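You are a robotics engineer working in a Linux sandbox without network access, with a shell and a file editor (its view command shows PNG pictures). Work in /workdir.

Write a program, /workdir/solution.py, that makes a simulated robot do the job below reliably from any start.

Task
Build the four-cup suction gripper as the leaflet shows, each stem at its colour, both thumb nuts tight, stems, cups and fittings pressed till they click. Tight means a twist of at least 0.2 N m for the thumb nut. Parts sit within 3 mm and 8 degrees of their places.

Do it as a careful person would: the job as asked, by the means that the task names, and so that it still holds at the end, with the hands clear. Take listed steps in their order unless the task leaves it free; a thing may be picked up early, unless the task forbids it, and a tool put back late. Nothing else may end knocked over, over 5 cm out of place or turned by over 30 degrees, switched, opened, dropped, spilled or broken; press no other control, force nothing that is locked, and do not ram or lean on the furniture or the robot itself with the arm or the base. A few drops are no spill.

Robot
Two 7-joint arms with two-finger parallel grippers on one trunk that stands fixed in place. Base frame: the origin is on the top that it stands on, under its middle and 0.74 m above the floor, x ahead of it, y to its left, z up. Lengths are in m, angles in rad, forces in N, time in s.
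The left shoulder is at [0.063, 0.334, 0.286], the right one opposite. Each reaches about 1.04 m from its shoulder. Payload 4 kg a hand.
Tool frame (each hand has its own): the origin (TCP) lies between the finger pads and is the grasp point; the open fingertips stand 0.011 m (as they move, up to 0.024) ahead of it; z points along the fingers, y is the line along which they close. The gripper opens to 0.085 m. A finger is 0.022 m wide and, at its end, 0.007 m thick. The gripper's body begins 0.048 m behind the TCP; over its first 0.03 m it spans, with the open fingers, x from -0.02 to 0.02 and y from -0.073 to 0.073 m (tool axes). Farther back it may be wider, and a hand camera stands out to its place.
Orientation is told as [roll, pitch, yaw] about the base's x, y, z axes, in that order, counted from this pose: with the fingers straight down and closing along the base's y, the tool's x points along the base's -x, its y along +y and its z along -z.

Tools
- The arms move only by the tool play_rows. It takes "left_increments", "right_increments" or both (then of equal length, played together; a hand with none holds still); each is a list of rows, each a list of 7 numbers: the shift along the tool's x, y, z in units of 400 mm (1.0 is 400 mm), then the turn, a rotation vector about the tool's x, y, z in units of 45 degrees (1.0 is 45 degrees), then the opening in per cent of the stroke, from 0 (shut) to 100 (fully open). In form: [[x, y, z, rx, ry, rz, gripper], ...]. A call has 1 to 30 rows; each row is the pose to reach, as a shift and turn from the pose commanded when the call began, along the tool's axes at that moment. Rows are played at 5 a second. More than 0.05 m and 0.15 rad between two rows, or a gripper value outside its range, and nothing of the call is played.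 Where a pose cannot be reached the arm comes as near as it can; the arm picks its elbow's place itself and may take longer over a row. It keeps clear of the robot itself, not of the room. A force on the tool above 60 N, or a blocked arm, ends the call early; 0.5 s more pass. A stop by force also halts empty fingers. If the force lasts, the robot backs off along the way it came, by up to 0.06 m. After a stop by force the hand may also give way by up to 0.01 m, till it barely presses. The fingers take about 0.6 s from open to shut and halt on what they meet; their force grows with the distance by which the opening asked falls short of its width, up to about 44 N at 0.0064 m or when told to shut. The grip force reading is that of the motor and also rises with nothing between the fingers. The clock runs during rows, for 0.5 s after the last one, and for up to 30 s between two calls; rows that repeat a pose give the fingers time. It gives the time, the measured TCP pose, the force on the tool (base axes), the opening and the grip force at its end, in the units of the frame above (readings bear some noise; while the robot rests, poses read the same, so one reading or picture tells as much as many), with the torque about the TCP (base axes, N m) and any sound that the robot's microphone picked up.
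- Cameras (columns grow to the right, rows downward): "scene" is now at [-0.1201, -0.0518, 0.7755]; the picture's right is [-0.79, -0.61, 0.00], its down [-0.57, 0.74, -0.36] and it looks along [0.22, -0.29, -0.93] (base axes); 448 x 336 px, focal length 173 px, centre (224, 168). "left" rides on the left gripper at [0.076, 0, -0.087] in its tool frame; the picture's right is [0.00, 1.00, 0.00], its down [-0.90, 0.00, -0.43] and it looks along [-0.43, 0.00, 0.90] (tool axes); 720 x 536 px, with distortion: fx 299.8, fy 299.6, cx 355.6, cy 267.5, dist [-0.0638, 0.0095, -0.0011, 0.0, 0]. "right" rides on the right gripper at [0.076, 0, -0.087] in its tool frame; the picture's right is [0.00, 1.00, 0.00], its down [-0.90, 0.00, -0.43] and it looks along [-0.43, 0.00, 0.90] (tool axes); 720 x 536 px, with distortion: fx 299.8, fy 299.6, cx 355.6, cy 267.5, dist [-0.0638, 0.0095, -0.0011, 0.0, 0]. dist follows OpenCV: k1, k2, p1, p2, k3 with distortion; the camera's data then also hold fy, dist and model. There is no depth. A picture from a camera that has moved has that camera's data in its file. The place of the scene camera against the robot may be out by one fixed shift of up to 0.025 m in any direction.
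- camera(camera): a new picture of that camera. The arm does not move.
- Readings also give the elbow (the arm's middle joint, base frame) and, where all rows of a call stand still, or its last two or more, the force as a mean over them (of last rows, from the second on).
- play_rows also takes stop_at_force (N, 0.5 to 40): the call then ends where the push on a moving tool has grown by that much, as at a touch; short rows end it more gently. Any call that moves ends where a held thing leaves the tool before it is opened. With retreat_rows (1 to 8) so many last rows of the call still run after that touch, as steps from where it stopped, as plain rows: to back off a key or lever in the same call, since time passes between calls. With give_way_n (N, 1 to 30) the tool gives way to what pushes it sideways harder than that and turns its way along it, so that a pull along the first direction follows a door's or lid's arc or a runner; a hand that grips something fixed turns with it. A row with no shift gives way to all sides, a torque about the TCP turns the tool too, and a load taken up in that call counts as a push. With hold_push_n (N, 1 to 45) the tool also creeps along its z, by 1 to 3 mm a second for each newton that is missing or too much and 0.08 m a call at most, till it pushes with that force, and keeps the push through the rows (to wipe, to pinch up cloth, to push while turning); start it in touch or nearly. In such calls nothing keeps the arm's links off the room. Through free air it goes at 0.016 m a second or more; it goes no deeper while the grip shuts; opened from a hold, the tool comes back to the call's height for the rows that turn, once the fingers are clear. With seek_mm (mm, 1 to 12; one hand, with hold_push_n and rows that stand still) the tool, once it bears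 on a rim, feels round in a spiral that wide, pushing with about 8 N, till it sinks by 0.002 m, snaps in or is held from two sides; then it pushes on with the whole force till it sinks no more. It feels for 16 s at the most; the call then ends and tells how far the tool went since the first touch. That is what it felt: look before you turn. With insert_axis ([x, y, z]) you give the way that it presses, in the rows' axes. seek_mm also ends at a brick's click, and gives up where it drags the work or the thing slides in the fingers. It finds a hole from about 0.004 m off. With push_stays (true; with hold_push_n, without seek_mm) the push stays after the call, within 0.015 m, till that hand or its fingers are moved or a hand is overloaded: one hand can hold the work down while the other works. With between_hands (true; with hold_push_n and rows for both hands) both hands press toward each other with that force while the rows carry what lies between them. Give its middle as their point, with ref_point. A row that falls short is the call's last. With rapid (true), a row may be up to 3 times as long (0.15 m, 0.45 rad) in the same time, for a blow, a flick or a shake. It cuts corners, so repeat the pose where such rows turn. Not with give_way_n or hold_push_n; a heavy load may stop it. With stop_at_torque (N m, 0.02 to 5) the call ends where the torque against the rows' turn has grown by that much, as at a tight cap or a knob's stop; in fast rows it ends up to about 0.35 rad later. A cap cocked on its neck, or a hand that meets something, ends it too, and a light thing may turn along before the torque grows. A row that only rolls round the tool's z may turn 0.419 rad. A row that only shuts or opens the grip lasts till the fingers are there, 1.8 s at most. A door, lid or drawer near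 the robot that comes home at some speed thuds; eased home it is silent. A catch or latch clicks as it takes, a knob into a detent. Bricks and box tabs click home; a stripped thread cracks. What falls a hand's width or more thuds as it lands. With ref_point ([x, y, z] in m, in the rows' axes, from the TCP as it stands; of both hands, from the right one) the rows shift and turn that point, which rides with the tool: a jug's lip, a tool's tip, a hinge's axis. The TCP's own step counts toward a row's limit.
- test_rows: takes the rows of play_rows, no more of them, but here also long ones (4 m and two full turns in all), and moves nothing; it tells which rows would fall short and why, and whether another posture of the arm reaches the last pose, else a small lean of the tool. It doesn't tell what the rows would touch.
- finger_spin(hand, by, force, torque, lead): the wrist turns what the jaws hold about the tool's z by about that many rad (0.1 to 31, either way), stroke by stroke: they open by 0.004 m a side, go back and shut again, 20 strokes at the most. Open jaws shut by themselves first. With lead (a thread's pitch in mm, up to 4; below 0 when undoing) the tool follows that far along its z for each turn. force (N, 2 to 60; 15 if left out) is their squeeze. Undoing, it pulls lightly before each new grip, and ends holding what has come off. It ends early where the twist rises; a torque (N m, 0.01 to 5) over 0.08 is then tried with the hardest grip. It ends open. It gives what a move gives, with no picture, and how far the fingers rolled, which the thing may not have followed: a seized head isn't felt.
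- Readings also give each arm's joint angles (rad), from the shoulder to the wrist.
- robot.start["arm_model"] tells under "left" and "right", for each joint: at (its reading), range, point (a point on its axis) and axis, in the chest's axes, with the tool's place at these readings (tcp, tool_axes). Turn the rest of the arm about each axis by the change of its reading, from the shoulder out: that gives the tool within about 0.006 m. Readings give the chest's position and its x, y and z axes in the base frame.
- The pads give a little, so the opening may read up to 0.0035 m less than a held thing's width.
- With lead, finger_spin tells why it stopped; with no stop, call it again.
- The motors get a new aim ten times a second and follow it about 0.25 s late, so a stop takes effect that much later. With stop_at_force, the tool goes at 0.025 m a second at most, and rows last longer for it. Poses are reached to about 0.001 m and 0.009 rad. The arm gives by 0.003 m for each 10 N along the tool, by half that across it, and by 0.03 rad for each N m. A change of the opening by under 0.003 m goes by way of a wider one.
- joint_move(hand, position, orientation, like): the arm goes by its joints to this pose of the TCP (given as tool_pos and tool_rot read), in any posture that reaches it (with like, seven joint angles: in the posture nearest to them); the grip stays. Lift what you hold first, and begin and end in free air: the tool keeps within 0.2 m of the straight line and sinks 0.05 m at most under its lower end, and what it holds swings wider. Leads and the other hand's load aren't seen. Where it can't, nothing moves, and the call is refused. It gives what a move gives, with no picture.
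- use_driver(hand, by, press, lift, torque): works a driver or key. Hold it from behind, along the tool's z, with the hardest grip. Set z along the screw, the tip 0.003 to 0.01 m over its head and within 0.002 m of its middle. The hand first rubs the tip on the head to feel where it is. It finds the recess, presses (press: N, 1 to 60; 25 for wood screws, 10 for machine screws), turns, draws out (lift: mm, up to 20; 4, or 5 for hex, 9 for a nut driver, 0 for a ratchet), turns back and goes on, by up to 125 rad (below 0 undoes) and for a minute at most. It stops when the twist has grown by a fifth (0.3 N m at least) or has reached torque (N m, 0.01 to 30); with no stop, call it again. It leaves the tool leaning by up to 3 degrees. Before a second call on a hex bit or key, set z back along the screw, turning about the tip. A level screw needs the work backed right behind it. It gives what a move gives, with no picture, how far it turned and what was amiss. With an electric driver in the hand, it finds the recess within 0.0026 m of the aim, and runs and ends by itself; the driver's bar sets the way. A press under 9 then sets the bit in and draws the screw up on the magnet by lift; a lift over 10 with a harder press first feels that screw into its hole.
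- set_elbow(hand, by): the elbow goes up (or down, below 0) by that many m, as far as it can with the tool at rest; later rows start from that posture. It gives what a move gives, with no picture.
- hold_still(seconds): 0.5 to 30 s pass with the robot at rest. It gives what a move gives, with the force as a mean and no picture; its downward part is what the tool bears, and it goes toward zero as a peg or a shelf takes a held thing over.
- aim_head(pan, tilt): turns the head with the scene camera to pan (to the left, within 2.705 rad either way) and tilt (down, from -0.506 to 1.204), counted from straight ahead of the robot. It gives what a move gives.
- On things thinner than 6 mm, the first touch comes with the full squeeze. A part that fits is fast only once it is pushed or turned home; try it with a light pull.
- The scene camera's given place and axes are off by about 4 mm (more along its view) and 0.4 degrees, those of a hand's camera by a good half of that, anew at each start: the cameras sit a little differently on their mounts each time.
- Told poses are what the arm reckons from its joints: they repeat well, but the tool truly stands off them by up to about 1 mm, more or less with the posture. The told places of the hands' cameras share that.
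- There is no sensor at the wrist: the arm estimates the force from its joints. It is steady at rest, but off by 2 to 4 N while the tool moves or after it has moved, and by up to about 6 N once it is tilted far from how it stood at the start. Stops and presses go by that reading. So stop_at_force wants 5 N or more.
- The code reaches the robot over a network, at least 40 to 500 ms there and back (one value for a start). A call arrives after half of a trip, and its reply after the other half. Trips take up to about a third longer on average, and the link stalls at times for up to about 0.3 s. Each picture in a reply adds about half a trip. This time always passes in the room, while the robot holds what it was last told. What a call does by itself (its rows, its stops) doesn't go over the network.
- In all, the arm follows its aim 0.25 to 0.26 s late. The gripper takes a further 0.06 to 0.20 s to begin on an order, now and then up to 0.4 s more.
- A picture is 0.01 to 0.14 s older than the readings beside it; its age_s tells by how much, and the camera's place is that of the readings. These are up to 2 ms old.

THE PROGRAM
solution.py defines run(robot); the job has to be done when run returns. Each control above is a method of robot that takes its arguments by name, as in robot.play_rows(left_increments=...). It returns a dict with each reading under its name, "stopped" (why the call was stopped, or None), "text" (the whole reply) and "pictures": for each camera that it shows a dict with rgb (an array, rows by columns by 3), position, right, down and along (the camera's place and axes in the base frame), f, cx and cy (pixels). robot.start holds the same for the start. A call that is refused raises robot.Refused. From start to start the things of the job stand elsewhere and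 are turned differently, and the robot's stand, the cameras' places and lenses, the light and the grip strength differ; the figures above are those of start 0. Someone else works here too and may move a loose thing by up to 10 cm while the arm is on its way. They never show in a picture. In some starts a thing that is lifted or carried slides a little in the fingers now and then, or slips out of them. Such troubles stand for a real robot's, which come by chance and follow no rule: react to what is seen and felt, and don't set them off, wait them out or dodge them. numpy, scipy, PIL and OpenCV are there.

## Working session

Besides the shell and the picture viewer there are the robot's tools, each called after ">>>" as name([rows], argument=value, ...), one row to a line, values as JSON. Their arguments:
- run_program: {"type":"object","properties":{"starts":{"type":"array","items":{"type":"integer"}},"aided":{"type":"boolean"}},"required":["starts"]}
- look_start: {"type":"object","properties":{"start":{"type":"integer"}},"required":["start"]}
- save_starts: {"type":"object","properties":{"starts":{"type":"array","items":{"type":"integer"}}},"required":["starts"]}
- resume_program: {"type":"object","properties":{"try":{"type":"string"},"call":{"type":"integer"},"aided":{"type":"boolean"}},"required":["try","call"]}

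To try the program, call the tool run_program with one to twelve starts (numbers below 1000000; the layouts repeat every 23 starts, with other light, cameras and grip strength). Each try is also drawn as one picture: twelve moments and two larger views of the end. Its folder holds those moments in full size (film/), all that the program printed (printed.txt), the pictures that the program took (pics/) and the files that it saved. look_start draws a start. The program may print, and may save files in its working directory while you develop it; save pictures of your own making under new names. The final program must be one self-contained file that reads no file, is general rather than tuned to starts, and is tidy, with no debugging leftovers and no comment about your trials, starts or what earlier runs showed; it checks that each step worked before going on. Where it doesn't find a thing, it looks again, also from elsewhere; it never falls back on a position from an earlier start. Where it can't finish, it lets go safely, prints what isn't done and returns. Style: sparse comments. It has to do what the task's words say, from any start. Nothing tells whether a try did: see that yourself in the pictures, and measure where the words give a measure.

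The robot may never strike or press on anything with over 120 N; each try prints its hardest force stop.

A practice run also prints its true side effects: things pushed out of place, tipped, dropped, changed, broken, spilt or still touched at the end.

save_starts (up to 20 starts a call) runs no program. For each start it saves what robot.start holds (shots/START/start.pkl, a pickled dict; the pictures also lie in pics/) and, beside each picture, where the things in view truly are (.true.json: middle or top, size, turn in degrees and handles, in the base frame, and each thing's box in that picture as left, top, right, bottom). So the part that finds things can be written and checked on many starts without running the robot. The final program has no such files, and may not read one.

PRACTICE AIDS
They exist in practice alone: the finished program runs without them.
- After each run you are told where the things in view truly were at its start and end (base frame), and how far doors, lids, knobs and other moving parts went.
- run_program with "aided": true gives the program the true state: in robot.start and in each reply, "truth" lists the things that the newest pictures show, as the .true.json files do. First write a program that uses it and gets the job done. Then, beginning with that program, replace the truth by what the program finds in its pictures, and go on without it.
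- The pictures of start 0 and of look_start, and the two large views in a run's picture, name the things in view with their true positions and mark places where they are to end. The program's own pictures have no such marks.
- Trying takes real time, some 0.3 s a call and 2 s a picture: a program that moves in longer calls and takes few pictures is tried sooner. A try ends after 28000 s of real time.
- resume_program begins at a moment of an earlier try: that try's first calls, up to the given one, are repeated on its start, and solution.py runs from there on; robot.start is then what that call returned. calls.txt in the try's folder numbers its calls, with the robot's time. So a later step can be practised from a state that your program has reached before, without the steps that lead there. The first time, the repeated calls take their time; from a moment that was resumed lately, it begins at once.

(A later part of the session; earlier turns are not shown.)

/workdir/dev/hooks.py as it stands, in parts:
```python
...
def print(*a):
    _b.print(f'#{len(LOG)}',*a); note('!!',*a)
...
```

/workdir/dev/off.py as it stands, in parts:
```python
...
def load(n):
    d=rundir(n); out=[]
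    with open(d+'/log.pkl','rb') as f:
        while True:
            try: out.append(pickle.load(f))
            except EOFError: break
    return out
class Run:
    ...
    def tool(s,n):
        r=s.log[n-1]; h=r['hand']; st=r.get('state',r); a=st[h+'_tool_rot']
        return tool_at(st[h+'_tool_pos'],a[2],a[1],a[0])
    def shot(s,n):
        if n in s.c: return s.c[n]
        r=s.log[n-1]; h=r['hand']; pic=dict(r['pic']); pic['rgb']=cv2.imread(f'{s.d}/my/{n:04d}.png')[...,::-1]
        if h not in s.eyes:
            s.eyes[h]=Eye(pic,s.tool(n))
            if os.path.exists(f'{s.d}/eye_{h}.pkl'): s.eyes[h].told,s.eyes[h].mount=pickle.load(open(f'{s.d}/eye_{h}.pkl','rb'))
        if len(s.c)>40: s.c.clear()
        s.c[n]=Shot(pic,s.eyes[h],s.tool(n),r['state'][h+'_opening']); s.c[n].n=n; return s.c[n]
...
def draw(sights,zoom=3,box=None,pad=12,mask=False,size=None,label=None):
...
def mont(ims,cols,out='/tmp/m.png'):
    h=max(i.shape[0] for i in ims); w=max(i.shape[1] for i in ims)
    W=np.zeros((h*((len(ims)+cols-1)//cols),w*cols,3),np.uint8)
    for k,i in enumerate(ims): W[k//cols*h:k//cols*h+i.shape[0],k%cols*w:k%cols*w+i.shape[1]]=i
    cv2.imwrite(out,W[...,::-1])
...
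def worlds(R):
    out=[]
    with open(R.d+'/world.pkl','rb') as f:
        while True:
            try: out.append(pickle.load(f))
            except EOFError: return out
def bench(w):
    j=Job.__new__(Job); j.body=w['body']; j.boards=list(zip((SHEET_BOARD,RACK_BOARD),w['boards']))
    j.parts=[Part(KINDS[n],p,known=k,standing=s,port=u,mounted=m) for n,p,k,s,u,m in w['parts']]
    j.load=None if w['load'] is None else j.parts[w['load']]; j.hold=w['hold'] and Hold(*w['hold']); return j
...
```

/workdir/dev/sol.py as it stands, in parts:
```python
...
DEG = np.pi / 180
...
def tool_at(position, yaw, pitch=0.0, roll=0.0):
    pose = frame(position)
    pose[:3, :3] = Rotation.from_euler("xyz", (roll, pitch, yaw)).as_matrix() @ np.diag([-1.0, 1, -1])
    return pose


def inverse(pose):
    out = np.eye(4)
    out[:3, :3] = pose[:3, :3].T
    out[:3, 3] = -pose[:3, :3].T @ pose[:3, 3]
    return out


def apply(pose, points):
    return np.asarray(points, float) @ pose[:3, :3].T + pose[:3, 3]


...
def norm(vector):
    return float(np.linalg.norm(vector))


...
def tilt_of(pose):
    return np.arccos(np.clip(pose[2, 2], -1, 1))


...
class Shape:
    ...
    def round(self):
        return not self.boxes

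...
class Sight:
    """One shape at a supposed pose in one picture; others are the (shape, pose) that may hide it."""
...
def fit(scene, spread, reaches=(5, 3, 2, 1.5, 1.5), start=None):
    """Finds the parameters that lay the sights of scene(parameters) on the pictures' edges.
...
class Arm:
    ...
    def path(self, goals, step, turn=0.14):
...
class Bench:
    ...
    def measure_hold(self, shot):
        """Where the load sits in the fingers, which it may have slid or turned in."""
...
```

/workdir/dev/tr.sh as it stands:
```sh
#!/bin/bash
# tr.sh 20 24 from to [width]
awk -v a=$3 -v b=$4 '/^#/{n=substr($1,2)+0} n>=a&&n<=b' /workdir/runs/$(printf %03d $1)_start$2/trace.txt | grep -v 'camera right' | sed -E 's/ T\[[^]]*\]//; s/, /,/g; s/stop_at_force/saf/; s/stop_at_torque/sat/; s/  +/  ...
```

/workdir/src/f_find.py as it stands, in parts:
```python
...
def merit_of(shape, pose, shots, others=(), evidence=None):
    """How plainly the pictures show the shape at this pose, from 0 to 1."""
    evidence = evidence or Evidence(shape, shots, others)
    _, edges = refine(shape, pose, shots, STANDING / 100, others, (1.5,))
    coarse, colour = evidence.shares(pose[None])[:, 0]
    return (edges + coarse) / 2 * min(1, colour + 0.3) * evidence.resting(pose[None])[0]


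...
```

```bash
cd /workdir; cat src/b_shot.py src/c_fit.py
```

```text
# ---------------------------------------------------------------- pictures

# hue and its leeway in degrees, least saturation
COLOURS = {"red": (0, 9, 0.45), "orange": (16, 10, 0.45), "brass": (40, 11, 0.28), "yellow": (48, 9, 0.55),
           "green": (139, 13, 0.4), "teal": (164, 11, 0.42), "blue": (222, 9, 0.55), "purple": (270, 22, 0.28),
           "slate": (208, 12, 0.25), "vivid": (0, 180, 0.45)}
# most saturation, and the brightness that does not and that does count
GREYS = {"white": (0.18, (0.8, 1.1)), "pale": (0.21, (0.3, 0.5)), "dark": (0.3, (0.65, 0.5))}
FAINT_EDGE, CLEAR_EDGE = 0.02, 0.07


class Shot:
    """A hand camera's picture together with the tool pose that it was taken from."""

    def __init__(self, picture, eye, tool, opening):
        self.eye, self.tool, self.opening = eye, tool, opening
        self.rgb = np.asarray(picture["rgb"])[..., :3].astype(np.float32)
        self.focal = np.array([picture["f"], picture.get("fy", picture["f"])])
        self.centre = np.array([picture["cx"], picture["cy"]]) - 0.5
        self.dist = np.array(picture.get("dist", np.zeros(5)), float)
        self.size = np.array(self.rgb.shape[1::-1])
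        self.smooth = cv2.GaussianBlur(self.rgb, (0, 0), 0.8)
        level = 25 + cv2.GaussianBlur(self.rgb.mean(2), (0, 0), 12)[..., None]
        self.slope = [cv2.Sobel(self.smooth, -1, dx, 1 - dx, scale=1 / 8) / level for dx in (1, 0)]
        self.free = self.beside_fingers()

    def beside_fingers(self):
        free = np.ones(self.rgb.shape[:2], np.float32)
        half, tip = self.opening / 2, finger_reach(self.opening)
        pad = [(x, half + y, tip + z) for x in (-0.012, 0.012)
               for y, z in ((-0.0005, 0.001), (0.009, 0.001), (0.015, -0.015), (0.016, -0.04), (0, -0.04))]
        link = [(x, half + y, tip + z) for x in (-0.014, 0.016)
                for y, z in ((0.003, -0.040), (0.031, -0.044), (0.08, -0.065), (0.0, -0.07))]
        for corners, side in itertools.product((pad, link), (1, -1)):
            pixels = self.project(np.array(corners) * (1, side, 1), self.eye.mount)
            cv2.fillConvexPoly(free, cv2.convexHull(pixels.round().astype(np.int32)), 0)
        palm = int(self.project((0.0, 0.0, -0.045), self.eye.mount)[1])
        free[:4] = free[palm:] = free[:, :4] = free[:, -4:] = 0
        return free

    @cached_property
    def hsv(self):
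        """Hue, saturation and value, taking the pale table top as white."""
        value = self.smooth.max(2)
        pale = (self.smooth.min(2) > 0.72 * value) & (value > 0.6 * np.percentile(value, 95))
        white = np.median(self.smooth[pale], 0) if pale.sum() > 500 else np.percentile(value, 95) + 1
        return cv2.split(cv2.cvtColor((self.smooth / white).astype(np.float32), cv2.COLOR_RGB2HSV))

    def coloured(self, colour):
        hue, saturation, value = self.hsv
        if colour in GREYS:
            most, brightness = GREYS[colour]
            return ramp(saturation, most + 0.05, most - 0.05) * ramp(value, *brightness)
        middle, leeway, least = COLOURS[colour]
        return (ramp(abs((hue - middle + 180) % 360 - 180), leeway + 4, leeway - 2)
                * ramp(saturation, least - 0.08, least + 0.04) * ramp(value, 0.1, 0.2))

    def edge_field(self, blur):
        """Thinned edges as vectors of twice their angle, spread by blur pixels."""
        x, y = self.slope
        xx, yy, xy = (x * x).sum(2), (y * y).sum(2), (x * y).sum(2)
        strength = np.sqrt(xx + yy)
        weight = ramp(strength, FAINT_EDGE, CLEAR_EDGE) * (strength > 0.8 * cv2.dilate(strength, None)) * self.free
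        vectors = np.dstack([xx - yy, 2 * xy]) * (weight / (xx + yy + 1e-9))[..., None]
        return cv2.GaussianBlur(vectors, (0, 0), blur) * 1.3 * blur

    @property
    def camera(self):
        return self.tool @ self.eye.mount

    def project(self, points, camera=None):
        local = apply(inverse(self.camera if camera is None else camera), points)
        depth = np.maximum(local[..., 2], 1e-3)
        x, y = local[..., 0] / depth, local[..., 1] / depth
        k1, k2, p1, p2, k3 = self.dist
        r2 = np.minimum(x * x + y * y, 4.0)
        radial = 1 + r2 * (k1 + r2 * (k2 + r2 * k3))
        u = x * radial + 2 * p1 * x * y + p2 * (r2 + 2 * x * x)
        v = y * radial + p1 * (r2 + 2 * y * y) + 2 * p2 * x * y
        return np.stack([u, v], -1) * self.focal + self.centre

    def rays(self, pixels):
        seen = (np.asarray(pixels, float).reshape(-1, 1, 2) - self.centre) / self.focal
        plane = cv2.undistortPointsIter(seen, np.eye(3), self.dist, None, None, (1, 20, 0))[:, 0]
        return np.c_[plane, np.ones(len(plane))] @ self.camera[:3, :3].T

    def on_level(self, pixels, z):
        rays, origin = self.rays(pixels), self.camera[:3, 3]
        return origin + rays * ((z - origin[2]) / np.minimum(rays[:, 2:], -1e-3))


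class Eye:
    """Where a hand camera sits on its tool: as told, and as calibrated."""

    def __init__(self, picture, tool):
        self.told = inverse(tool) @ camera_pose(picture)
        self.mount = self.told.copy()


def finger_reach(opening):
    """How far the fingertips stand ahead of the TCP."""
    return np.sqrt(0.0572 ** 2 - (opening / 2 - 0.0053) ** 2) - 0.033


def camera_pose(picture):
    pose = frame(picture["position"])
    axes = np.column_stack([picture[key] for key in ("right", "down", "along")])
    pose[:3, :3] = Rotation.from_matrix(axes).as_matrix()
    return pose


def sample(image, pixels):
    """Bilinear lookup; zero outside the image."""
    grid = np.clip(pixels, -9, 9999).astype(np.float32).reshape(-1, 2)
    padded = np.r_[grid, np.zeros((-len(grid) % 512 or 512, 2), np.float32)].reshape(-1, 512, 2)
    values = cv2.remap(image, padded, None, cv2.INTER_LINEAR)
    return values.reshape((-1,) + image.shape[2:])[:len(grid)].reshape(pixels.shape[:-1] + image.shape[2:])


# ---------------------------------------------------------------- edge models

ELEVATIONS = np.arange(-85, 90, 10) * DEG
RANDOM = np.random.default_rng(0)


def some(rows, count):
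    return rows[np.resize(RANDOM.permutation(len(rows)), count)]


class Shape:
    """The edges, solids and colours of a thing in its own frame, given in mm."""

    def __init__(self):
        self.points, self.tangents = np.zeros((0, 3)), np.zeros((0, 3))
        self.skin, self.colours = np.zeros((0, 3)), np.zeros(0, object)
        self.cones, self.boxes, self.profiles = [], [], []

    def edge(self, points, tangents):
        self.points = np.r_[self.points, points * MM]
        self.tangents = np.r_[self.tangents, np.broadcast_to(tangents, points.shape)]
        return self

    def ring(self, radius, z, x=0.0):
        angle = np.linspace(0, 2 * np.pi, int(10 + 2.7 * radius), endpoint=False)
        cos, sin = np.cos(angle), np.sin(angle)
        return self.edge(np.c_[x + radius * cos, radius * sin, z + 0 * cos], np.c_[-sin, cos, 0 * cos])

    def rectangle(self, length, width, z, x=0.0, y=0.0, spacing=4.1):
        corners = np.array([(x + i * length / 2, y + j * width / 2, z) for i, j in ((1, 1), (-1, 1), (-1, -1), (1, -1))])
        for a, b in zip(corners, np.roll(corners, 1, 0)):
            count = int(norm(b - a) / spacing) + 1
            self.edge(a + np.outer((np.arange(count) + 1) / (count + 1), b - a), (b - a) / norm(b - a))
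        return self

    def cover(self, points, colour):
        self.skin = np.r_[self.skin, np.array(points) * MM]
        self.colours = np.r_[self.colours, [colour] * len(points)]

    def box(self, length, width, foot, top, colour, x=0.0, y=0.0, spacing=4.1):
        self.boxes.append(np.array([(x, y, (foot + top) / 2), (length / 2, width / 2, (top - foot) / 2)]) * MM)
        along, across = (np.linspace(-size / 2, size / 2, int(size / 1.4) + 2) for size in (length, width))
        self.cover(list(itertools.product(x + along, y + across, [top])), colour)
        return self.rectangle(length, width, top, x, y, spacing)

    def turned(self, profile, colour="", x=0.0):
        """A solid of revolution from (radius, z) pairs, foot first; only its outline counts as an edge."""
        profile = np.array(profile, float)
        self.profiles.append((x * MM, profile * MM))
        closed = np.r_[profile[:1] * (0, 1), profile, profile[-1:] * (0, 1)]
        for a, b in zip(closed, closed[1:]):
            count = int((b[1] - a[1]) / 1.3)
            self.cones += [(x * MM, *((a + (b - a) * (k + 0.5) / count) * MM), (b[0] - a[0]) / (b[1] - a[1]))
                           for k in range(count)]
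            self.cover([(x + radius * np.cos(angle), radius * np.sin(angle), z)
                        for radius, z in np.linspace(a, b, int(norm(b - a) / 1.4) + 2)
                        for angle in np.linspace(0, 2 * np.pi, int(4.5 * radius) + 1, endpoint=False)], colour)
        return self

    @property
    def round(self):
        return not self.boxes

    @cached_property
    def middle(self):
        return UP * self.skin[:, 2].max() / 2

    @cached_property
    def radius(self):
        return np.linalg.norm(self.skin - self.middle, axis=1).max()

    @cached_property
    def hull(self):
        return some(self.skin, 60) if self.round else some(self.skin, 150) * (1, 1, 0)

    @cached_property
    def aspects(self):
        """For each elevation of the eye: samples of the edges in sight, and of each colour with its weight."""
        edges, patches = [], {colour: [] for colour in sorted(set(self.colours) - {""})}
        for elevation in ELEVATIONS if self.round else ELEVATIONS[-1:]:
            eye = self.middle + 0.25 * np.array([np.cos(elevation), 0, np.sin(elevation)])
            points, tangents = self.contour(eye)
            edges.append(some(np.c_[points, tangents][~self.hides(points, eye)], 36 if self.round else 120))
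            for colour, samples in patches.items():
                skin = some(self.skin[self.colours == colour], 300)
                seen = skin[~self.hides(skin, eye)]
                weight = np.sqrt(len(seen) * np.mean(self.colours == colour))
                samples.append(np.c_[some(seen if len(seen) else skin, 18), np.full(18, weight)])
        return np.array(edges, np.float32), {colour: np.array(patch, np.float32) for colour, patch in patches.items()}

    def contour(self, eye):
        if not self.cones:
            return self.points, self.tangents
        x, radius, z, slope = np.array(self.cones * 2).T
        side = np.repeat((1, -1), len(self.cones))
        grazing = (radius + slope * (eye[2] - z)) / np.hypot(eye[0] - x, eye[1] + 1e-9)
        angle = np.arctan2(eye[1], eye[0] - x) + side * np.arccos(np.clip(grazing, -1, 1))
        radius = np.where(abs(grazing) < 1, radius, 0)
        cos, sin = np.cos(angle), np.sin(angle)
        return (np.r_[self.points, np.c_[x + radius * cos, radius * sin, z]],
                np.r_[self.tangents, np.c_[slope * cos, slope * sin, 1 + 0 * z]])

    def contains(self, points, margin):
        inside = np.zeros(points.shape[:-1], bool)
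        for middle, half in self.boxes:
            inside |= (abs(points - middle) < half + margin).all(-1)
        for x, profile in self.profiles:
            z = points[..., 2]
            radius = np.interp(z, profile[:, 1], profile[:, 0])
            inside |= ((np.hypot(points[..., 0] - x, points[..., 1]) < radius + margin)
                       & (z > profile[0, 1] - margin) & (z < profile[-1, 1] + margin))
        return inside

    def hides(self, points, eye, margin=-0.15 * MM):
        towards = unit(eye - points)
        steps = np.r_[0.6:6:0.9, 6:100:2.0] * MM
        return self.contains(points[:, None] + towards[:, None] * steps[:, None], margin).any(1)


@dataclass
class Sight:
    """One shape at a supposed pose in one picture; others are the (shape, pose) that may hide it."""
    shot: Shot
    shape: Shape
    pose: np.ndarray
    others: tuple = ()
    camera: np.ndarray = None

    def __post_init__(self):
        if self.camera is None:
            self.camera = self.shot.camera
        self.eye = apply(inverse(self.pose), self.camera[:3, 3])
        self.points, self.tangents = self.shape.contour(self.eye)
        self.pixels = self.shot.project(apply(self.pose, self.points), self.camera)

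    def normals(self):
        along = self.shot.project(apply(self.pose, self.points + 1e-4 * self.tangents), self.camera) - self.pixels
        return unit(along[:, ::-1] * (1, -1))

    def visible(self):
        index = np.flatnonzero(sample(self.shot.free, self.pixels) > 0.99)
        index = index[~self.shape.hides(self.points[index], self.eye)]
        for shape, pose in self.others:
            into = inverse(pose) @ self.pose
            index = index[~shape.hides(apply(into, self.points[index]), apply(into, self.eye), 0)]
        return index

    def edges(self, index, reach):
        """For each model point: its normal, the distance to the likeliest edge along it, and that edge's weight."""
        normals = self.normals()[index]
        offsets = np.arange(-reach - 0.5, reach + 0.6, 0.5)
        pixels = self.pixels[index, None] + normals[:, None] * offsets[:, None]
        strength = edge_strength(self.shot, pixels, normals[:, None])
        before, middle, after = strength[:, :-2], strength[:, 1:-1], strength[:, 2:]
        peak = (middle >= before) & (middle > after) & (sample(self.shot.free, pixels[:, 1:-1]) > 0.99)
        merit = peak * np.sqrt(middle) * np.exp(-0.7 * (offsets[1:-1] / reach) ** 2)
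        best = (np.arange(len(index)), merit.argmax(1))
        a, b, c = before[best], middle[best], after[best]
        distance = offsets[1:-1][best[1]] + 0.25 * np.clip((a - c) / np.minimum(a - 2 * b + c, -1e-9), -1, 1)
        return normals, distance, peak[best] * ramp(b, FAINT_EDGE, CLEAR_EDGE)


def edge_strength(shot, pixels, normals):
    across = sample(shot.slope[0], pixels) * normals[..., :1] + sample(shot.slope[1], pixels) * normals[..., 1:]
    return np.linalg.norm(across, axis=-1)


def fit(scene, spread, reaches=(5, 3, 2, 1.5, 1.5), start=None):
    """Finds the parameters that lay the sights of scene(parameters) on the pictures' edges.

    spread is how far each parameter is expected from zero. Returns them with the share of edge points that agree.
    """
    spread = np.array(spread, float)
    values = np.zeros(len(spread)) if start is None else np.array(start, float)
    for reach in reaches:
        sights = scene(values)
        indices = [sight.visible() for sight in sights]
        if sum(map(len, indices)) < 10:
            return values, 0.0
        normals, distance, weight = map(np.concatenate, zip(*(s.edges(i, reach) for s, i in zip(sights, indices))))

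        def across(others):
            return (np.concatenate([s.pixels[i] for s, i in zip(others, indices)]) * normals).sum(1)

        jacobian = np.column_stack([across(scene(values + 1e-5 * axis)) - across(sights)
                                    for axis in np.eye(len(values))]) / 1e-5
        step, prior = np.zeros(len(values)), 1 / spread ** 2
        for scale in np.geomspace(reach, max(reach / 5, 0.5), 5):
            trust = weight / (1 + ((distance - jacobian @ step) / scale) ** 2) ** 2
            step = np.linalg.solve(jacobian.T * trust @ jacobian + np.diag(prior),
                                   jacobian.T @ (trust * distance) - prior * values)
        values = values + step
    return values, float(np.mean(weight * (abs(distance - jacobian @ step) < 1.0)))
```

```bash
cd /workdir; cat > /tmp/q.py <<'E'
import sys; sys.path.insert(0,'/workdir/dev')
from off import *
ims=[]
for s,n in ((33,543),(34,748),(38,520)):
    R=Run((22,s)); w=[w for w in worlds(R) if w['n']==n][0]; j=bench(w); q=R.shot(n); sh=j.load.kind.shape; b=j.hold.pose
    box=(300,190,420,330)
    ims+=[draw(q,3.5,box),draw([Sight(q,sh,q.tool@b)],3.5,box)]
    j.measure_hold(q); ims.append(draw([Sight(q,sh,q.tool@j.hold.pose)],3.5,box))
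    print(merit_of(sh,q.tool@b,[q]),merit_of(sh,q.tool@j.hold.pose,[q]))
mont(ims,3)
E
python3 /tmp/q.py; cat src/f_find.py
```

```text
0.3063936251039619 0.3750184789039449
0.3453205266768488 0.44950884872908037
0.25557490764920293 0.35889920934798336


# ---------------------------------------------------------------- finding things

STANDING = np.array([3 * MM, 3 * MM, 0, 0, 0, 0.03])
LOOSE = np.array([3 * MM, 3 * MM, 3 * MM, 0.15, 0.15, 0.15])


class Evidence:
    """Scores many poses of one shape at once by the colours and edges in some pictures.

    The ground is a height for a thing that stands upright, or the relief that a loose thing lies on.
    """

    def __init__(self, shape, shots, others=(), ground=0.0):
        self.shape, self.shots, self.ground, self.loose = shape, shots, ground, not np.isscalar(ground)
        self.masks = [{colour: shot.coloured(colour) for colour in shape.aspects[1]} for shot in shots]
        self.free = [shot.free.copy() for shot in shots]
        for (shot, free), (other, pose) in itertools.product(zip(shots, self.free), others):
            pixels = shot.project(apply(pose, other.skin[other.round | (other.colours == "vivid")][::3]))
            if len(pixels) and abs(pixels).max() < 2000:
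                cv2.fillConvexPoly(free, cv2.convexHull(pixels.round().astype(np.int32)), 0)
        self.blur(1.2)

    def blur(self, pixels):
        self.fields = [shot.edge_field(pixels) for shot in self.shots]

    def facing(self, poses, shot):
        """The poses' axes, those of a round shape turned to face the camera, and the aspect that each shows."""
        axes = poses[:, :3, :3].transpose(0, 2, 1)
        if not self.shape.round:
            return axes, np.zeros(len(poses), int)
        towards = unit(shot.camera[:3, 3] - poses[:, :3, 3] - self.shape.middle @ axes)
        side = unit(np.cross(axes[:, 2], towards))
        elevation = np.arcsin((axes[:, 2] * towards).sum(1).clip(-1, 1))
        aspect = abs(elevation[:, None] - ELEVATIONS).argmin(1)
        return np.stack([np.cross(side, axes[:, 2]), side, axes[:, 2]], 1), aspect

    def shares(self, poses):
        """The share of edges and the share of colour that agree, for each pose."""
        edges, patches = self.shape.aspects
        total = sum(patch[:, :, 3].sum(1) for patch in patches.values()) + 1e-9
        agree, seen = np.zeros((2, 2, len(poses)))
        for shot, free, field_, masks in zip(self.shots, self.free, self.fields, self.masks):
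            axes, aspect = self.facing(poses, shot)
            points = edges[aspect, :, :3] @ axes + poses[:, None, :3, 3]
            pixels = shot.project(points)
            x, y = np.moveaxis(unit(shot.project(points + MM * edges[aspect, :, 3:] @ axes) - pixels), -1, 0)
            vectors, weight = sample(field_, pixels), sample(free, pixels) / edges.shape[1]
            agree[0] += (weight * np.clip(vectors[..., 0] * (y * y - x * x) - vectors[..., 1] * 2 * x * y, 0, 1)).sum(1)
            seen[0] += weight.sum(1)
            for colour, patch in patches.items():
                pixels = shot.project(patch[aspect, :, :3] * (0.9, 0.9, 1) @ axes + poses[:, None, :3, 3]
                                      if self.shape.round else patch[aspect, :, :3] @ axes + poses[:, None, :3, 3])
                weight = sample(free, pixels) * patch[aspect, :, 3] / total[aspect, None]
                agree[1] += (weight * sample(masks[colour], pixels)).sum(1)
                seen[1] += weight.sum(1)
        return agree / np.maximum(seen + 0.2, 0.6 * len(self.shots))

    def resting(self, poses):
        """1 where a pose rests on the ground, down to 0 where it floats, is sunk in or lies off the table."""
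        if not self.loose:
            return np.ones(len(poses))
        points = self.shape.hull @ poses[:, :3, :3].transpose(0, 2, 1) + poses[:, None, :3, 3]
        floating = (points[..., 2] - self.ground.heights(points, 3)).min(1)
        sunk = np.percentile(self.ground.heights(points) - points[..., 2], 80, axis=1)
        return ramp(floating, 12 * MM, 3 * MM) * ramp(sunk, 8 * MM, 0) * (abs(poses[:, 0, 3] - 0.22) < 0.22)

    def score(self, poses):
        edges, colour = self.shares(poses)
        return (edges + 0.2) * (colour + 0.1) * self.resting(poses)

    def guesses(self, count):
        """Random poses that put a point of the shape on a pixel of its colour, near an edge."""
        poses = [np.zeros((0, 4, 4))]
        for shot, free, field_, masks in zip(self.shots, self.free, self.fields, self.masks):
            colour = min(masks, key=lambda name: masks[name].sum() / np.sum(self.shape.colours == name))
            busy = cv2.dilate(np.linalg.norm(field_, axis=2), np.ones((11, 11))) > 0.25
            pixels = np.argwhere(masks[colour] * free * busy > 0.5)[:, ::-1]
            if len(pixels):
                pixels = pixels[abs(shot.on_level(pixels, 0.02)[:, 0] - 0.22) < 0.26]
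            if not len(pixels):
                continue
            angles = np.c_[RANDOM.uniform(-np.pi, np.pi, count), np.zeros((count, 2))]
            if self.loose and self.shape.round:
                angles[:, 1] = np.where(RANDOM.random(count) < 0.6, RANDOM.choice((0, 1, 1, 1, 2), count) * np.pi / 2,
                                        RANDOM.uniform(0, np.pi, count))
            elif self.loose:
                angles[:, 1:] = RANDOM.normal(0, (0.1, 0.25), (count, 2))
            guess = np.tile(np.eye(4), (count, 1, 1))
            guess[:, :3, :3] = Rotation.from_euler("ZYX", angles).as_matrix()
            anchor = np.einsum("nij,nj->ni", guess[:, :3, :3], some(self.shape.skin[self.shape.colours == colour], count))
            foot = self.ground
            if self.loose:
                foot = (RANDOM.choice((0, 0, BOARD_TOP, BOARD_TOP, RACK_TOP, BODY_TOP, PLATE_TOP), (count, 1)) * MM
                        - (guess[:, 2, :3] @ self.shape.hull.T).min(1, keepdims=True))
            guess[:, :3, 3] = shot.on_level(some(pixels, count), foot + anchor[:, 2:]) - anchor
            poses.append(guess[self.resting(guess) > 0.5])
        return np.concatenate(poses)

    def jittered(self, poses, size, freedom):
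        steps = RANDOM.normal(0, size, (len(poses), 6)) * RANDOM.uniform(0.2, 1, (len(poses), 1)) * (freedom > 0)
        moved = poses.copy()
        moved[:, :3, :3] = Rotation.from_rotvec(1.5 * steps[:, 3:] / self.shape.radius).as_matrix() @ poses[:, :3, :3]
        moved[:, :3, 3] += steps[:, :3] + (poses - moved)[:, :3, :3] @ self.shape.middle
        return moved

    def best(self, poses, scores, count):
        """The best poses, only one of any that are nearly the same."""
        order = np.argsort(-scores)[:30 * count]
        ends = np.c_[poses[order, :3, 3], poses[order, :3] @ (0.1 * (not self.shape.round), 0, 0.03, 1)]
        near = np.linalg.norm
        chosen = []
        for k in range(len(order)):
            if len(chosen) < count and (not chosen or near(ends[chosen] - ends[k], axis=1).min() > 9 * MM):
                chosen.append(k)
        return poses[order[chosen]], scores[order[chosen]]

    def search(self, centre, radius):
        """Likely poses within the radius of the centre."""
        self.blur(4)
        poses = self.guesses(20000 if self.loose else 2500 if self.shape.round else 12000)
        poses = poses[np.linalg.norm(poses[:, :2, 3] - centre[:2], axis=1) < radius]
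        if not len(poses):
            return []
        scores = np.concatenate([self.score(batch) for batch in np.array_split(poses, len(poses) // 2000 + 1)])
        for blur, count, size in ((4, 120, 5 * MM), (2.2, 40, 2.5 * MM), (1.2, 16, 1.2 * MM)):
            self.blur(blur)
            poses, _ = self.best(poses, scores, count)
            for _ in range(10 if self.loose else 6):
                trials = self.jittered(np.repeat(poses, 12, 0), size, LOOSE if self.loose else STANDING)
                trials[::12] = poses
                scores = self.score(trials).reshape(-1, 12)
                poses, scores = trials[12 * np.arange(len(poses)) + scores.argmax(1)], scores.max(1)
        return list(self.best(poses, scores, 8)[0])


def refine(shape, pose, shots, spread, others=(), reaches=(5, 3, 2, 1.5)):
    """The pose laid on the pictures' edges, and the share of its edges that agree."""
    free = np.eye(6)[spread > 0]

    def moved(values):
        return nudged(pose, shape.middle, values @ free)

    near = [(other, at) for other, at in others if apart(at, pose) < shape.radius + other.radius + 0.04]
    values, share = fit(lambda v: [Sight(shot, shape, moved(v), near) for shot in shots], spread[spread > 0], reaches)
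    return moved(values), share


def merit_of(shape, pose, shots, others=(), evidence=None):
    """How plainly the pictures show the shape at this pose, from 0 to 1."""
    evidence = evidence or Evidence(shape, shots, others)
    _, edges = refine(shape, pose, shots, STANDING / 100, others, (1.5,))
    coarse, colour = evidence.shares(pose[None])[:, 0]
    return (edges + coarse) / 2 * min(1, colour + 0.3) * evidence.resting(pose[None])[0]


def find(shape, shots, centre, radius, ground, others=()):
    """Distinct (merit, pose) of a shape in the pictures, best first."""
    evidence = Evidence(shape, shots, others, ground)
    poses = [refine(shape, guess, shots, LOOSE if evidence.loose else STANDING, others, (3, 2, 1.5))[0]
             for guess in evidence.search(np.asarray(centre), radius)]
    found = sorted(((merit_of(shape, pose, shots, others, evidence), pose) for pose in poses), key=lambda entry: -entry[0])
    middles = [apply(pose, shape.middle) for _, pose in found]
    return [entry for k, entry in enumerate(found) if all(norm(middles[k] - m) > 12 * MM for m in middles[:k])]
```

View /tmp/m.png

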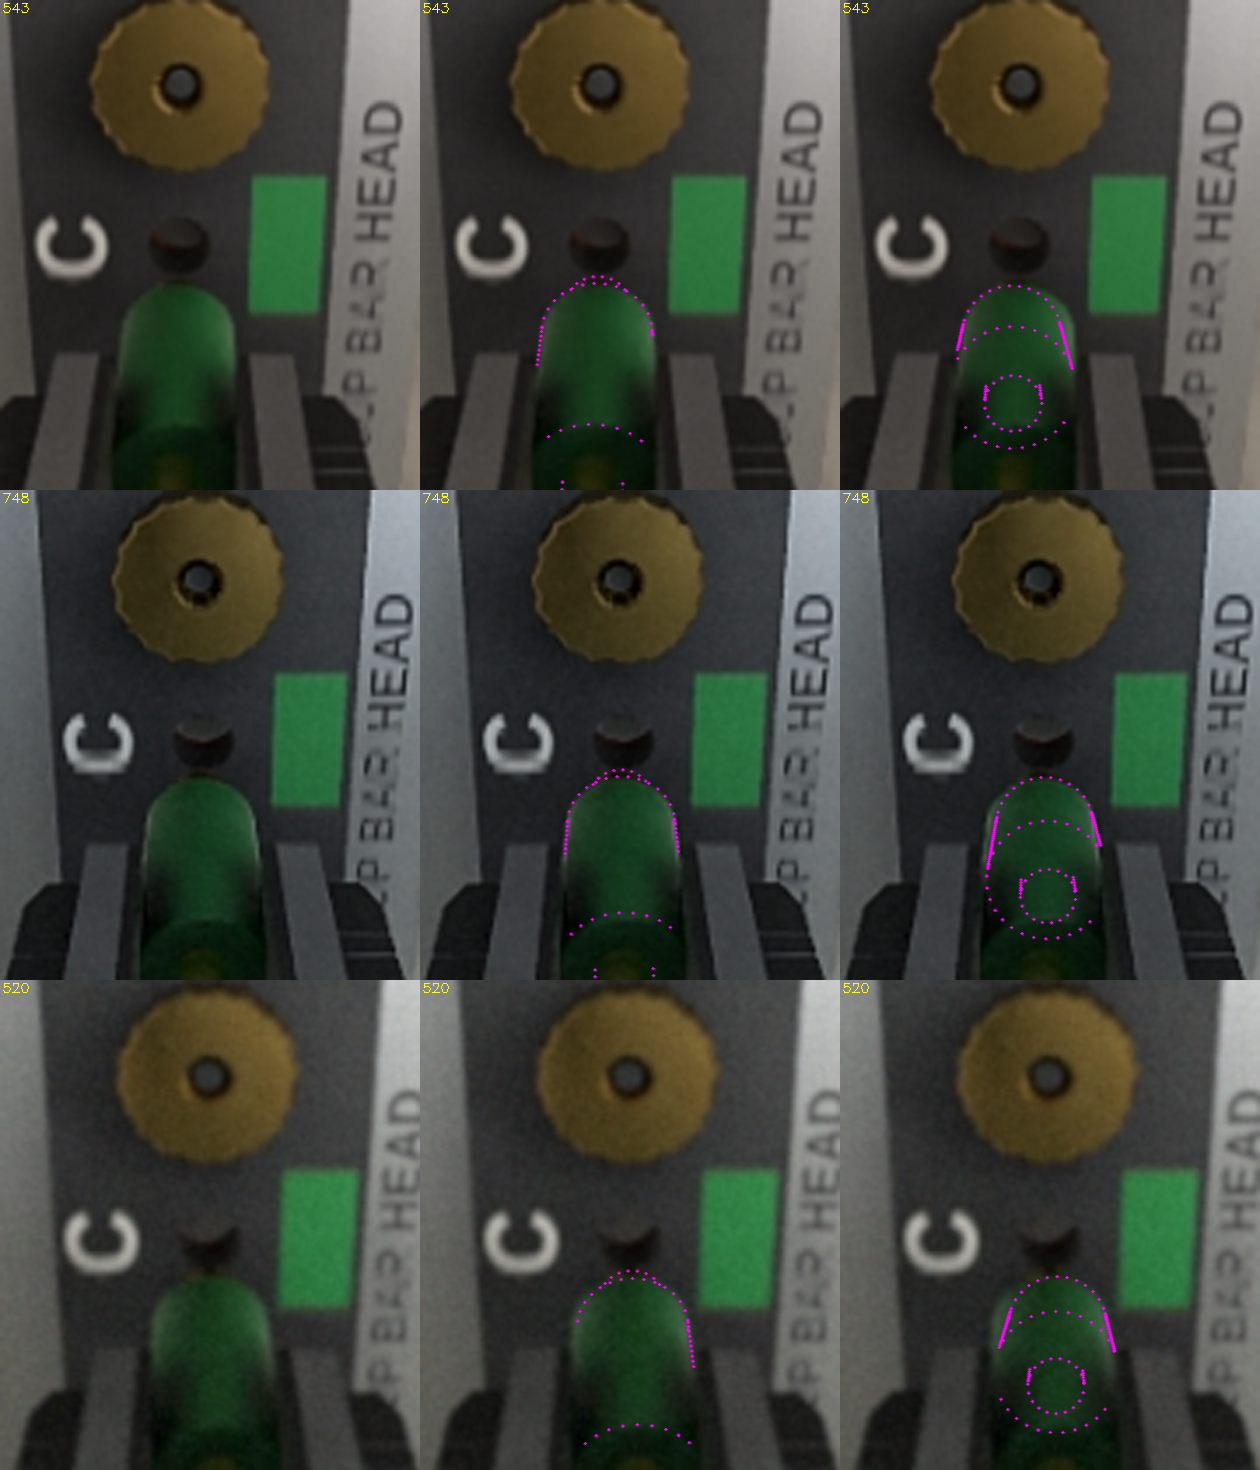

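```bash
cd /workdir; cat > dev/ev.sh <<'E'
#!/bin/bash
# ev.sh run start from to [width]: events only
dev/tr.sh $1 $2 $3 $4 900 | awk '/^#/{n=$1; if($0~/stopped|heard|short|joint_move|REF|efus/){print}; next} /measure_hold/&&!/\|/{next} /follow_body True/{next} {print n,$0}' | sed -E 's/ \| fit.*; (merit [0-9.]+)$/ \1/; s/ \| fit.*//; s/\{position.*like:/{/' | cut -c1-${5:-200}
E
chmod +x dev/ev.sh; dev/ev.sh 22 33 572 720; echo; dev/ev.sh 22 38 545 740
```

```text
#582  spot 
#582  find green stem 3s [(0.59,[300,-507,21],109),(0.4,[310,-482,51],165)]
#582  settle [299.8,-506.9,21.3] tilt 109 ax [0.01,0.94,-0.33] yaw 87.8 standing False | 
#582  grasp [299.9,-490.6,32.7] tilt 179 ax [0.0,0.01,-1.0] yaw 89.4 16.0
#584  confirm [299.9,-506.9,22.1] tilt 109 ax [0.01,0.94,-0.33] yaw 88.0 merit 0.45
#598  spot 
#598  find green stem 3s [(0.69,[264,-536,17],92)]
#598  settle [264.3,-536.0,16.6] tilt 92 ax [0.88,0.48,-0.03] yaw 29.1 standing False | 
#598  grasp [287.5,-523.3,34.0] tilt 178 ax [-0.02,-0.01,-1.0] yaw -151.3 16.0
#600  confirm [264.3,-535.9,16.1] tilt 90 ax [0.88,0.47,0.01] yaw 28.1 merit 0.62
#614  spot 
#614  find green stem 3s [(0.65,[256,-551,16],91)]
#614  settle [256.4,-550.8,16.0] tilt 91 ax [0.9,0.44,-0.01] yaw 25.9 standing False | 
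#614  grasp [290.0,-534.5,35.1] tilt 139 ax [-0.59,-0.28,-0.76] yaw -154.2 16.0
#616  confirm [256.4,-550.9,16.1] tilt 90 ax [0.9,0.43,0.0] yaw 25.6 merit 0.53
#622  measure_hold [-9.0,-0.5,53.7] tilt 147 ax [0.54,0.01,-0.84] yaw -170.6
#636  !! green stem: it does not click; trying again
#638  measure_hold [-8.2,-0.5,56.2] tilt 148 ax [0.53,0.01,-0.85] yaw -170.4
#651  !! green stem: it does not click; trying again
#662  spot 
#662  find green stem 3s [(0.69,[294,-523,16],90)]
#662  settle [294.3,-523.1,16.0] tilt 90 ax [0.87,0.48,-0.0] yaw 29.0 standing False | 
#662  grasp [330.7,-503.0,34.5] tilt 140 ax [-0.56,-0.31,-0.77] yaw -151.0 16.0
#664  confirm [294.3,-523.1,16.0] tilt 90 ax [0.88,0.48,-0.01] yaw 29.0 merit 0.60
#670  measure_hold [-13.5,-0.3,51.2] tilt 145 ax [0.57,0.0,-0.82] yaw -161.6
#674 1406.8 r {saf: 10} p[296.7,-262.6,94.9] r[0.002,0.609,2.22] F[0.3,1.5,1.7] o0.0156 g44.4 {stopped: row 7: force}
#675 1408.4 r {saf: 10} p[296.8,-262.3,94.8] r[0.002,0.609,2.22] F[0.2,1.6,1.5] o0.0156 g45.0 {stopped: row 3: force}
#677  measure_hold [-13.4,-0.3,52.1] tilt 146 ax [0.56,0.01,-0.83] yaw -161.3
#690  !! green stem: it does not click; trying again
#692  measure_hold [-12.6,-0.5,58.9] tilt 147 ax [0.54,0.01,-0.84] yaw -161.0
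#705  !! green stem: it does not click; trying again
#715  spot 
#715  find green stem 3s [(0.64,[302,-494,15],89)]
#715  settle [301.5,-494.5,15.4] tilt 89 ax [-0.06,-1.0,0.01] yaw -93.3 standing False | 
#715  grasp [299.2,-535.6,34.5] tilt 141 ax [0.04,0.63,-0.78] yaw 86.7 16.0
#717  confirm [301.7,-494.5,15.9] tilt 89 ax [-0.06,-1.0,0.01] yaw -93.4 merit 0.44

#549  !! green stem: it does not click; trying again
#559  spot 
#559  find green stem 2s [(0.57,[233,-555,15],90)]
#559  settle [232.9,-555.0,14.8] tilt 90 ax [0.97,0.25,0.01] yaw 14.4 standing False | 
#559  grasp [268.8,-545.8,34.6] tilt 140 ax [-0.62,-0.16,-0.77] yaw -165.6 16.0
#561  confirm [232.5,-554.8,16.2] tilt 91 ax [0.97,0.24,-0.01] yaw 13.8 merit 0.58
#567  measure_hold [-9.5,-0.3,50.5] tilt 145 ax [0.58,0.0,-0.82] yaw -178.5
#581  !! green stem: it does not click; trying again
#583  measure_hold [-9.2,0.7,50.0] tilt 145 ax [0.57,-0.01,-0.82] yaw -178.8
#596  !! green stem: it does not click; trying again
#606  spot 
#606  find green stem 3s [(0.65,[284,-529,12],83)]
#606  settle [283.7,-528.7,12.0] tilt 83 ax [-0.31,-0.94,0.12] yaw -106.3 standing False | 
#606  grasp [271.7,-565.8,35.5] tilt 147 ax [0.17,0.52,-0.84] yaw 72.0 16.0
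#608  confirm [284.3,-528.1,14.5] tilt 89 ax [-0.32,-0.95,0.02] yaw -108.4 merit 0.56
#614  measure_hold [-20.3,0.1,39.8] tilt 129 ax [0.77,-0.01,-0.63] yaw 171.1
#625  !! green stem: it does not click; trying again
#627  measure_hold [-13.2,0.9,57.4] tilt 145 ax [0.57,-0.03,-0.82] yaw 167.8
#641  !! green stem: it does not click; trying again
#651  spot 
#651  find green stem 3s [(0.6,[292,-521,11],83)]
#651  settle [292.1,-520.7,11.4] tilt 83 ax [-0.34,-0.93,0.12] yaw -120.3 standing False | 
#651  grasp [280.4,-553.3,35.1] tilt 147 ax [0.19,0.52,-0.84] yaw 70.2 16.0
#653  confirm [293.1,-520.0,14.8] tilt 89 ax [-0.35,-0.94,0.02] yaw -112.2 merit 0.55
#659  measure_hold [-16.1,-0.3,37.0] tilt 129 ax [0.77,0.0,-0.63] yaw -134.9
#671  !! green stem: it does not click; trying again
#682  spot 
#682  find green stem 3s [(0.53,[290,-531,59],179)]
#682  settle [290.0,-530.5,59.4] tilt 179 ax [-0.01,-0.02,-1.0] yaw 153.2 standing False | 
#682  grasp [292.9,-541.2,42.7] tilt 131 ax [-0.22,0.72,-0.65] yaw 106.5 16.0
#684  confirm [290.1,-530.5,60.2] tilt 179 ax [-0.01,-0.02,-1.0] yaw 153.2 merit 0.42
#697 1275.4 r joint_move { [-0.7682100782306226,0.3,0,2.1,0,0.8,1.4071290490979447]} p[279.7,-550.3,210.5] r[0.0,-0.002,-2.503] F[0.7,-0.5,-0.6] o0.0851 g0.1 
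#700  spot 
#700  find green stem 3s [(0.48,[280,-549,61],179)]
#700  settle [280.1,-549.2,61.4] tilt 179 ax [-0.02,-0.02,-1.0] yaw 113.9 standing False | 
#700  grasp [283.1,-559.8,44.6] tilt 131 ax [-0.24,0.72,-0.65] yaw 107.4 16.0
#702  confirm [280.0,-549.3,61.3] tilt 179 ax [-0.01,-0.01,-1.0] yaw 113.9 merit 0.46
#709 1301.9 r {saf: 6} p[277.5,-588.7,44.3] r[-0.007,-0.873,2.327] F[0.4,-2.4,0.9] o0.016 g26.4 {stopped: row 9: force}
#710 1303.2 r {saf: 6} p[278.1,-588.1,44.3] r[0.005,-0.873,2.325] F[2.1,-3.5,3.3] o0.016 g27.0 {stopped: row 1: force}
#717  spot 
#717  find green stem 3s [(0.47,[270,-580,60],179)]
#717  settle [270.3,-579.9,59.8] tilt 179 ax [-0.01,-0.02,-1.0] yaw 73.1 standing False | 
#717  grasp [271.6,-590.9,43.0] tilt 131 ax [-0.11,0.75,-0.65] yaw 97.9 16.0
#719  confirm [270.5,-579.9,60.6] tilt 179 ax [-0.01,-0.01,-1.0] yaw 73.1 merit 0.49
#733  spot 
#733  find green stem 3s [(0.47,[260,-599,61],178)]
#733  settle [260.4,-599.4,60.8] tilt 178 ax [-0.02,-0.03,-1.0] yaw -28.4 standing False | 
#733  grasp [258.5,-610.6,44.3] tilt 132 ax [0.09,0.74,-0.67] yaw 81.8 16.0
#735  confirm [260.4,-599.4,60.9] tilt 179 ax [-0.01,-0.02,-1.0] yaw -28.4 merit 0.39
```

```bash
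cd /workdir; cat > /tmp/k.py <<'E'
import sys; sys.path.insert(0,'/workdir/dev')
from off import *
np.set_printoptions(precision=1,linewidth=200)
run,s=map(int,sys.argv[1:3]); name=sys.argv[3]; L=load((run,s))
for n in [k for a in sys.argv[4:] for k in (range(int(a.split('-')[0]),int(a.split('-')[-1])+1))]:
    r=L[n-1]
    if 'right_tool_pos' not in r: continue
    a=r['right_tool_rot']; T=tool_at(r['right_tool_pos'],a[2],a[1],a[0]); c=[t for t in r.get('truth',[]) if name in t['name']]
    line=f"#{n} tcp{T[:3,3]*1000} lean {180-tilt_of(T)/DEG:.0f} F{r['right_ft_force']} o{r['right_opening']*1000:.1f} {r.get('heard') or ''} {r['stopped'] or ''}"
    if c:
        t=min(c,key=lambda t:norm(t['centre']-T[:3,3])); line+=f" | c{np.array(t['centre'])*1000} tilt {t.get('tilt',0)} z{[round(z*1000) for z in t['foot_top_z']]} inhand{apply(inverse(T),t['centre'])*1000}"
    print(line)
E
python3 /tmp/k.py 22 33 green 585-592 601-606 617-627 635-641 650-651 668-681 689 | cut -c1-190
```

```text
#586 tcp[ 299.5 -490.3   66.4] lean 1 F[1.2, 0.3, 0.4] o29.6   | c[ 300. -482.   13.] tilt 110 z[-6, 32] inhand[-7.8 -0.8 53.5]
#587 tcp[ 299.7 -490.5   33.4] lean 1 F[1.6, 0.9, -2.1] o29.6   | c[ 300. -482.   13.] tilt 110 z[-6, 32] inhand[-8.3 -0.4 20.5]
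#588 tcp[ 299.8 -490.5   33.7] lean 1 F[2.4, 0.5, -1.9] o15.6   | c[ 300. -482.   13.] tilt 110 z[-6, 32] inhand[-8.3 -0.3 20.8]
#589 tcp[ 300.4 -491.1   53.6] lean 1 F[1.2, 0.1, -1.5] o15.6   | c[ 300. -482.   33.] tilt 110 z[14, 52] inhand[-8.9  0.4 20.7]
#590 tcp[ 279.  -539.8   63.9] lean 22 F[1.7, -0.2, -0.9] o15.6   | c[ 291. -530.   48.] tilt 90 z[38, 58] inhand[-8.8 -0.1 20.4]
#591 tcp[ 279.  -538.9   37.6] lean 22 F[0.8, -0.3, -0.9] o15.6   | c[ 291. -529.   22.] tilt 90 z[12, 32] inhand[-9.   0.2 20.1]
#592 tcp[ 279.  -538.9   37.4] lean 22 F[0.7, -0.1, -0.4] o29.6   | c[ 288. -523.   16.] tilt 90 z[5, 27] inhand[-6.8  5.7 26.7]
#602 tcp[ 287.4 -523.3   63.9] lean 0 F[-0.4, -1.0, -0.8] o30.4   | c[ 288. -523.   16.] tilt 90 z[5, 27] inhand[ 0.4 -0.1 47.9]
#603 tcp[ 287.2 -523.6   34.1] lean 0 F[2.2, -0.2, -1.0] o30.4   | c[ 288. -523.   16.] tilt 90 z[5, 27] inhand[ 0.9 -0.2 18.1]
#604 tcp[ 287.3 -523.7   34.3] lean 0 F[2.7, 0.0, -1.0] o15.6   | c[ 287. -523.   16.] tilt 90 z[5, 27] inhand[-0.  -0.8 18.3]
#605 tcp[ 287.4 -523.5   54.4] lean 0 F[0.3, -0.9, -1.5] o15.6   | c[ 288. -524.   36.] tilt 90 z[25, 47] inhand[ 0.2  0.7 18.4]
#606 tcp[ 280.2 -539.2   59.3] lean 2 F[1.2, 0.9, -0.3] o15.6   | c[ 280. -540.   41.] tilt 90 z[30, 52] inhand[-0.5 -0.1 18.3]
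#618 tcp[ 311.4 -524.6   64.8] lean 40 F[3.5, -1.3, -0.3] o23.7   | c[ 280. -540.   16.] tilt 90 z[5, 27] inhand[ 4.6  0.4 59.9]
#619 tcp[ 290.  -535.3   36.1] lean 40 F[3.6, -1.0, -2.4] o23.7   | c[ 280. -540.   16.] tilt 90 z[5, 27] inhand[ 4.5 -0.  22.5]
#620 tcp[ 290.  -535.3   36.1] lean 40 F[3.4, -1.0, -2.1] o15.6   | c[ 280. -540.   16.] tilt 90 z[5, 27] inhand[ 4.4 -0.  22.5]
#621 tcp[ 290.2 -535.    56.3] lean 40 F[4.0, -0.8, -0.3] o15.6   | c[ 281. -539.   36.] tilt 90 z[25, 47] inhand[ 5.3 -0.3 22. ]
#622 tcp[ 304.9 -257.8  105.3] lean 50 F[-0.5, -0.1, 0.5] o15.6   | c[ 309. -277.   94.] tilt 0 z[68, 121] inhand[ 4.  -0.3 22.3]
#624 tcp[ 298.6 -257.9  113.5] lean 33 F[-0.4, 0.0, -1.6] o15.6   | c[ 306. -272.   97.] tilt 17 z[69, 126] inhand[ 4.4 -0.6 22.5]
#625 tcp[ 299.  -257.5  100.9] lean 33 F[-0.5, -0.6, 0.8] o15.6   | c[ 306. -272.   85.] tilt 17 z[56, 113] inhand[ 4.9 -0.  22.1]
#626 tcp[ 298.5 -256.8   90.9] lean 33 F[-0.3, 0.7, 0.7] o15.6   | c[ 305. -271.   75.] tilt 17 z[46, 103] inhand[ 4.5  0.3 21.8]
#627 tcp[ 298.5 -257.    90.9] lean 33 F[-0.4, 0.3, 0.4] o15.6   | c[ 305. -271.   75.] tilt 17 z[46, 103] inhand[ 4.3  0.2 21.7]
#635 tcp[ 299.4 -258.3   89.9] lean 33 F[1.2, 0.4, 17.5] o15.6   | c[ 306. -273.   74.] tilt 21 z[46, 103] inhand[ 4.7  0.4 22.1]
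#636 tcp[ 299.2 -258.2   89.8] lean 34 F[2.6, -0.7, 21.5] o15.6   | c[ 306. -273.   74.] tilt 21 z[46, 103] inhand[ 4.9  0.3 22.2]
#637 tcp[ 298.9 -257.8  108.4] lean 33 F[2.9, 0.2, 0.1] o15.6   | c[ 306. -272.   92.] tilt 22 z[64, 121] inhand[ 4.4 -0.4 22.4]
#638 tcp[ 298.8 -258.   117.9] lean 33 F[1.0, -0.6, -0.6] o15.6   | c[ 305. -272.  102.] tilt 22 z[73, 131] inhand[ 4.2  0.4 21.7]
#640 tcp[ 298.6 -256.3  102.7] lean 32 F[-0.1, -1.8, -0.7] o15.6   | c[ 305. -270.   87.] tilt 22 z[58, 115] inhand[ 4.5  0.1 21.3]
#641 tcp[ 298.6 -256.8   93.5] lean 32 F[1.4, -0.5, -2.5] o15.6   | c[ 305. -271.   77.] tilt 22 z[49, 106] inhand[ 4.5  0.3 22.2]
#650 tcp[ 298.6 -256.5   90. ] lean 32 F[0.0, 1.1, 10.9] o15.6   | c[ 305. -271.   74.] tilt 22 z[45, 103] inhand[ 4.8  0.4 22. ]
#651 tcp[ 298.6 -256.5   90. ] lean 32 F[0.9, 1.9, 14.4] o15.6   | c[ 305. -271.   74.] tilt 22 z[45, 103] inhand[ 4.8  0.5 22. ]
#668 tcp[ 330.9 -503.1   33.8] lean 41 F[2.9, -1.4, -0.9] o15.6   | c[ 317. -511.   16.] tilt 90 z[7, 25] inhand[-0.6  0.2 23.9]
#669 tcp[ 330.6 -503.6   54.3] lean 41 F[2.5, -1.1, -1.8] o15.6   | c[ 317. -511.   36.] tilt 90 z[27, 46] inhand[ 0.1 -0.1 24. ]
#670 tcp[ 306.  -259.3  109.3] lean 50 F[0.3, -0.4, 0.7] o15.6   | c[ 308. -277.   94.] tilt 1 z[67, 120] inhand[-0.3  0.2 23.5]
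#672 tcp[ 296.6 -263.3  112.3] lean 35 F[1.1, 0.2, -1.1] o15.6   | c[ 304. -274.   92.] tilt 15 z[64, 120] inhand[-0.9  0.4 24.1]
#673 tcp[ 297.  -262.6  100.6] lean 35 F[1.2, 0.3, -0.4] o15.6   | c[ 305. -273.   81.] tilt 15 z[53, 109] inhand[-0.5 -0.1 23.6]
#674 tcp[ 296.7 -262.6   94.9] lean 35 F[0.3, 1.5, 1.7] o15.6  stopped in row 7 (right hand): the force on the tool changed by as much as was asked; the commanded pose now lies on the row's 
#675 tcp[ 296.8 -262.3   94.8] lean 35 F[0.2, 1.6, 1.5] o15.6  stopped in row 3 (right hand): the force on the tool changed by as much as was asked; the commanded pose now lies on the row's 
#676 tcp[ 297.4 -262.9  107.5] lean 35 F[0.3, 0.2, 0.2] o15.6   | c[ 305. -273.   88.] tilt 16 z[60, 116] inhand[-0.6 -0.3 23.2]
#677 tcp[ 297.1 -262.9  118.1] lean 35 F[0.2, -0.8, -0.5] o15.6   | c[ 305. -273.   98.] tilt 15 z[70, 126] inhand[-1.  -0.3 23.8]
#679 tcp[ 297.6 -262.8  101.1] lean 34 F[-0.2, -1.0, -0.7] o15.6   | c[ 305. -273.   81.] tilt 16 z[53, 109] inhand[-0.8  0.2 23.7]
#680 tcp[ 296.7 -262.6   94.5] lean 34 F[0.0, -0.7, 8.7] o15.6   | c[ 304. -273.   75.] tilt 16 z[47, 103] inhand[-0.5  0.5 23.3]
#681 tcp[ 296.7 -262.7   94.6] lean 34 F[0.2, -0.5, 8.9] o15.6   | c[ 304. -273.   75.] tilt 16 z[47, 103] inhand[-0.6  0.4 23.3]
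#689 tcp[ 298.5 -265.1   92.2] lean 35 F[2.7, -2.6, 23.4] o15.6   | c[ 306. -275.   74.] tilt 24 z[46, 102] inhand[-0.3 -0.1 22. ]
```

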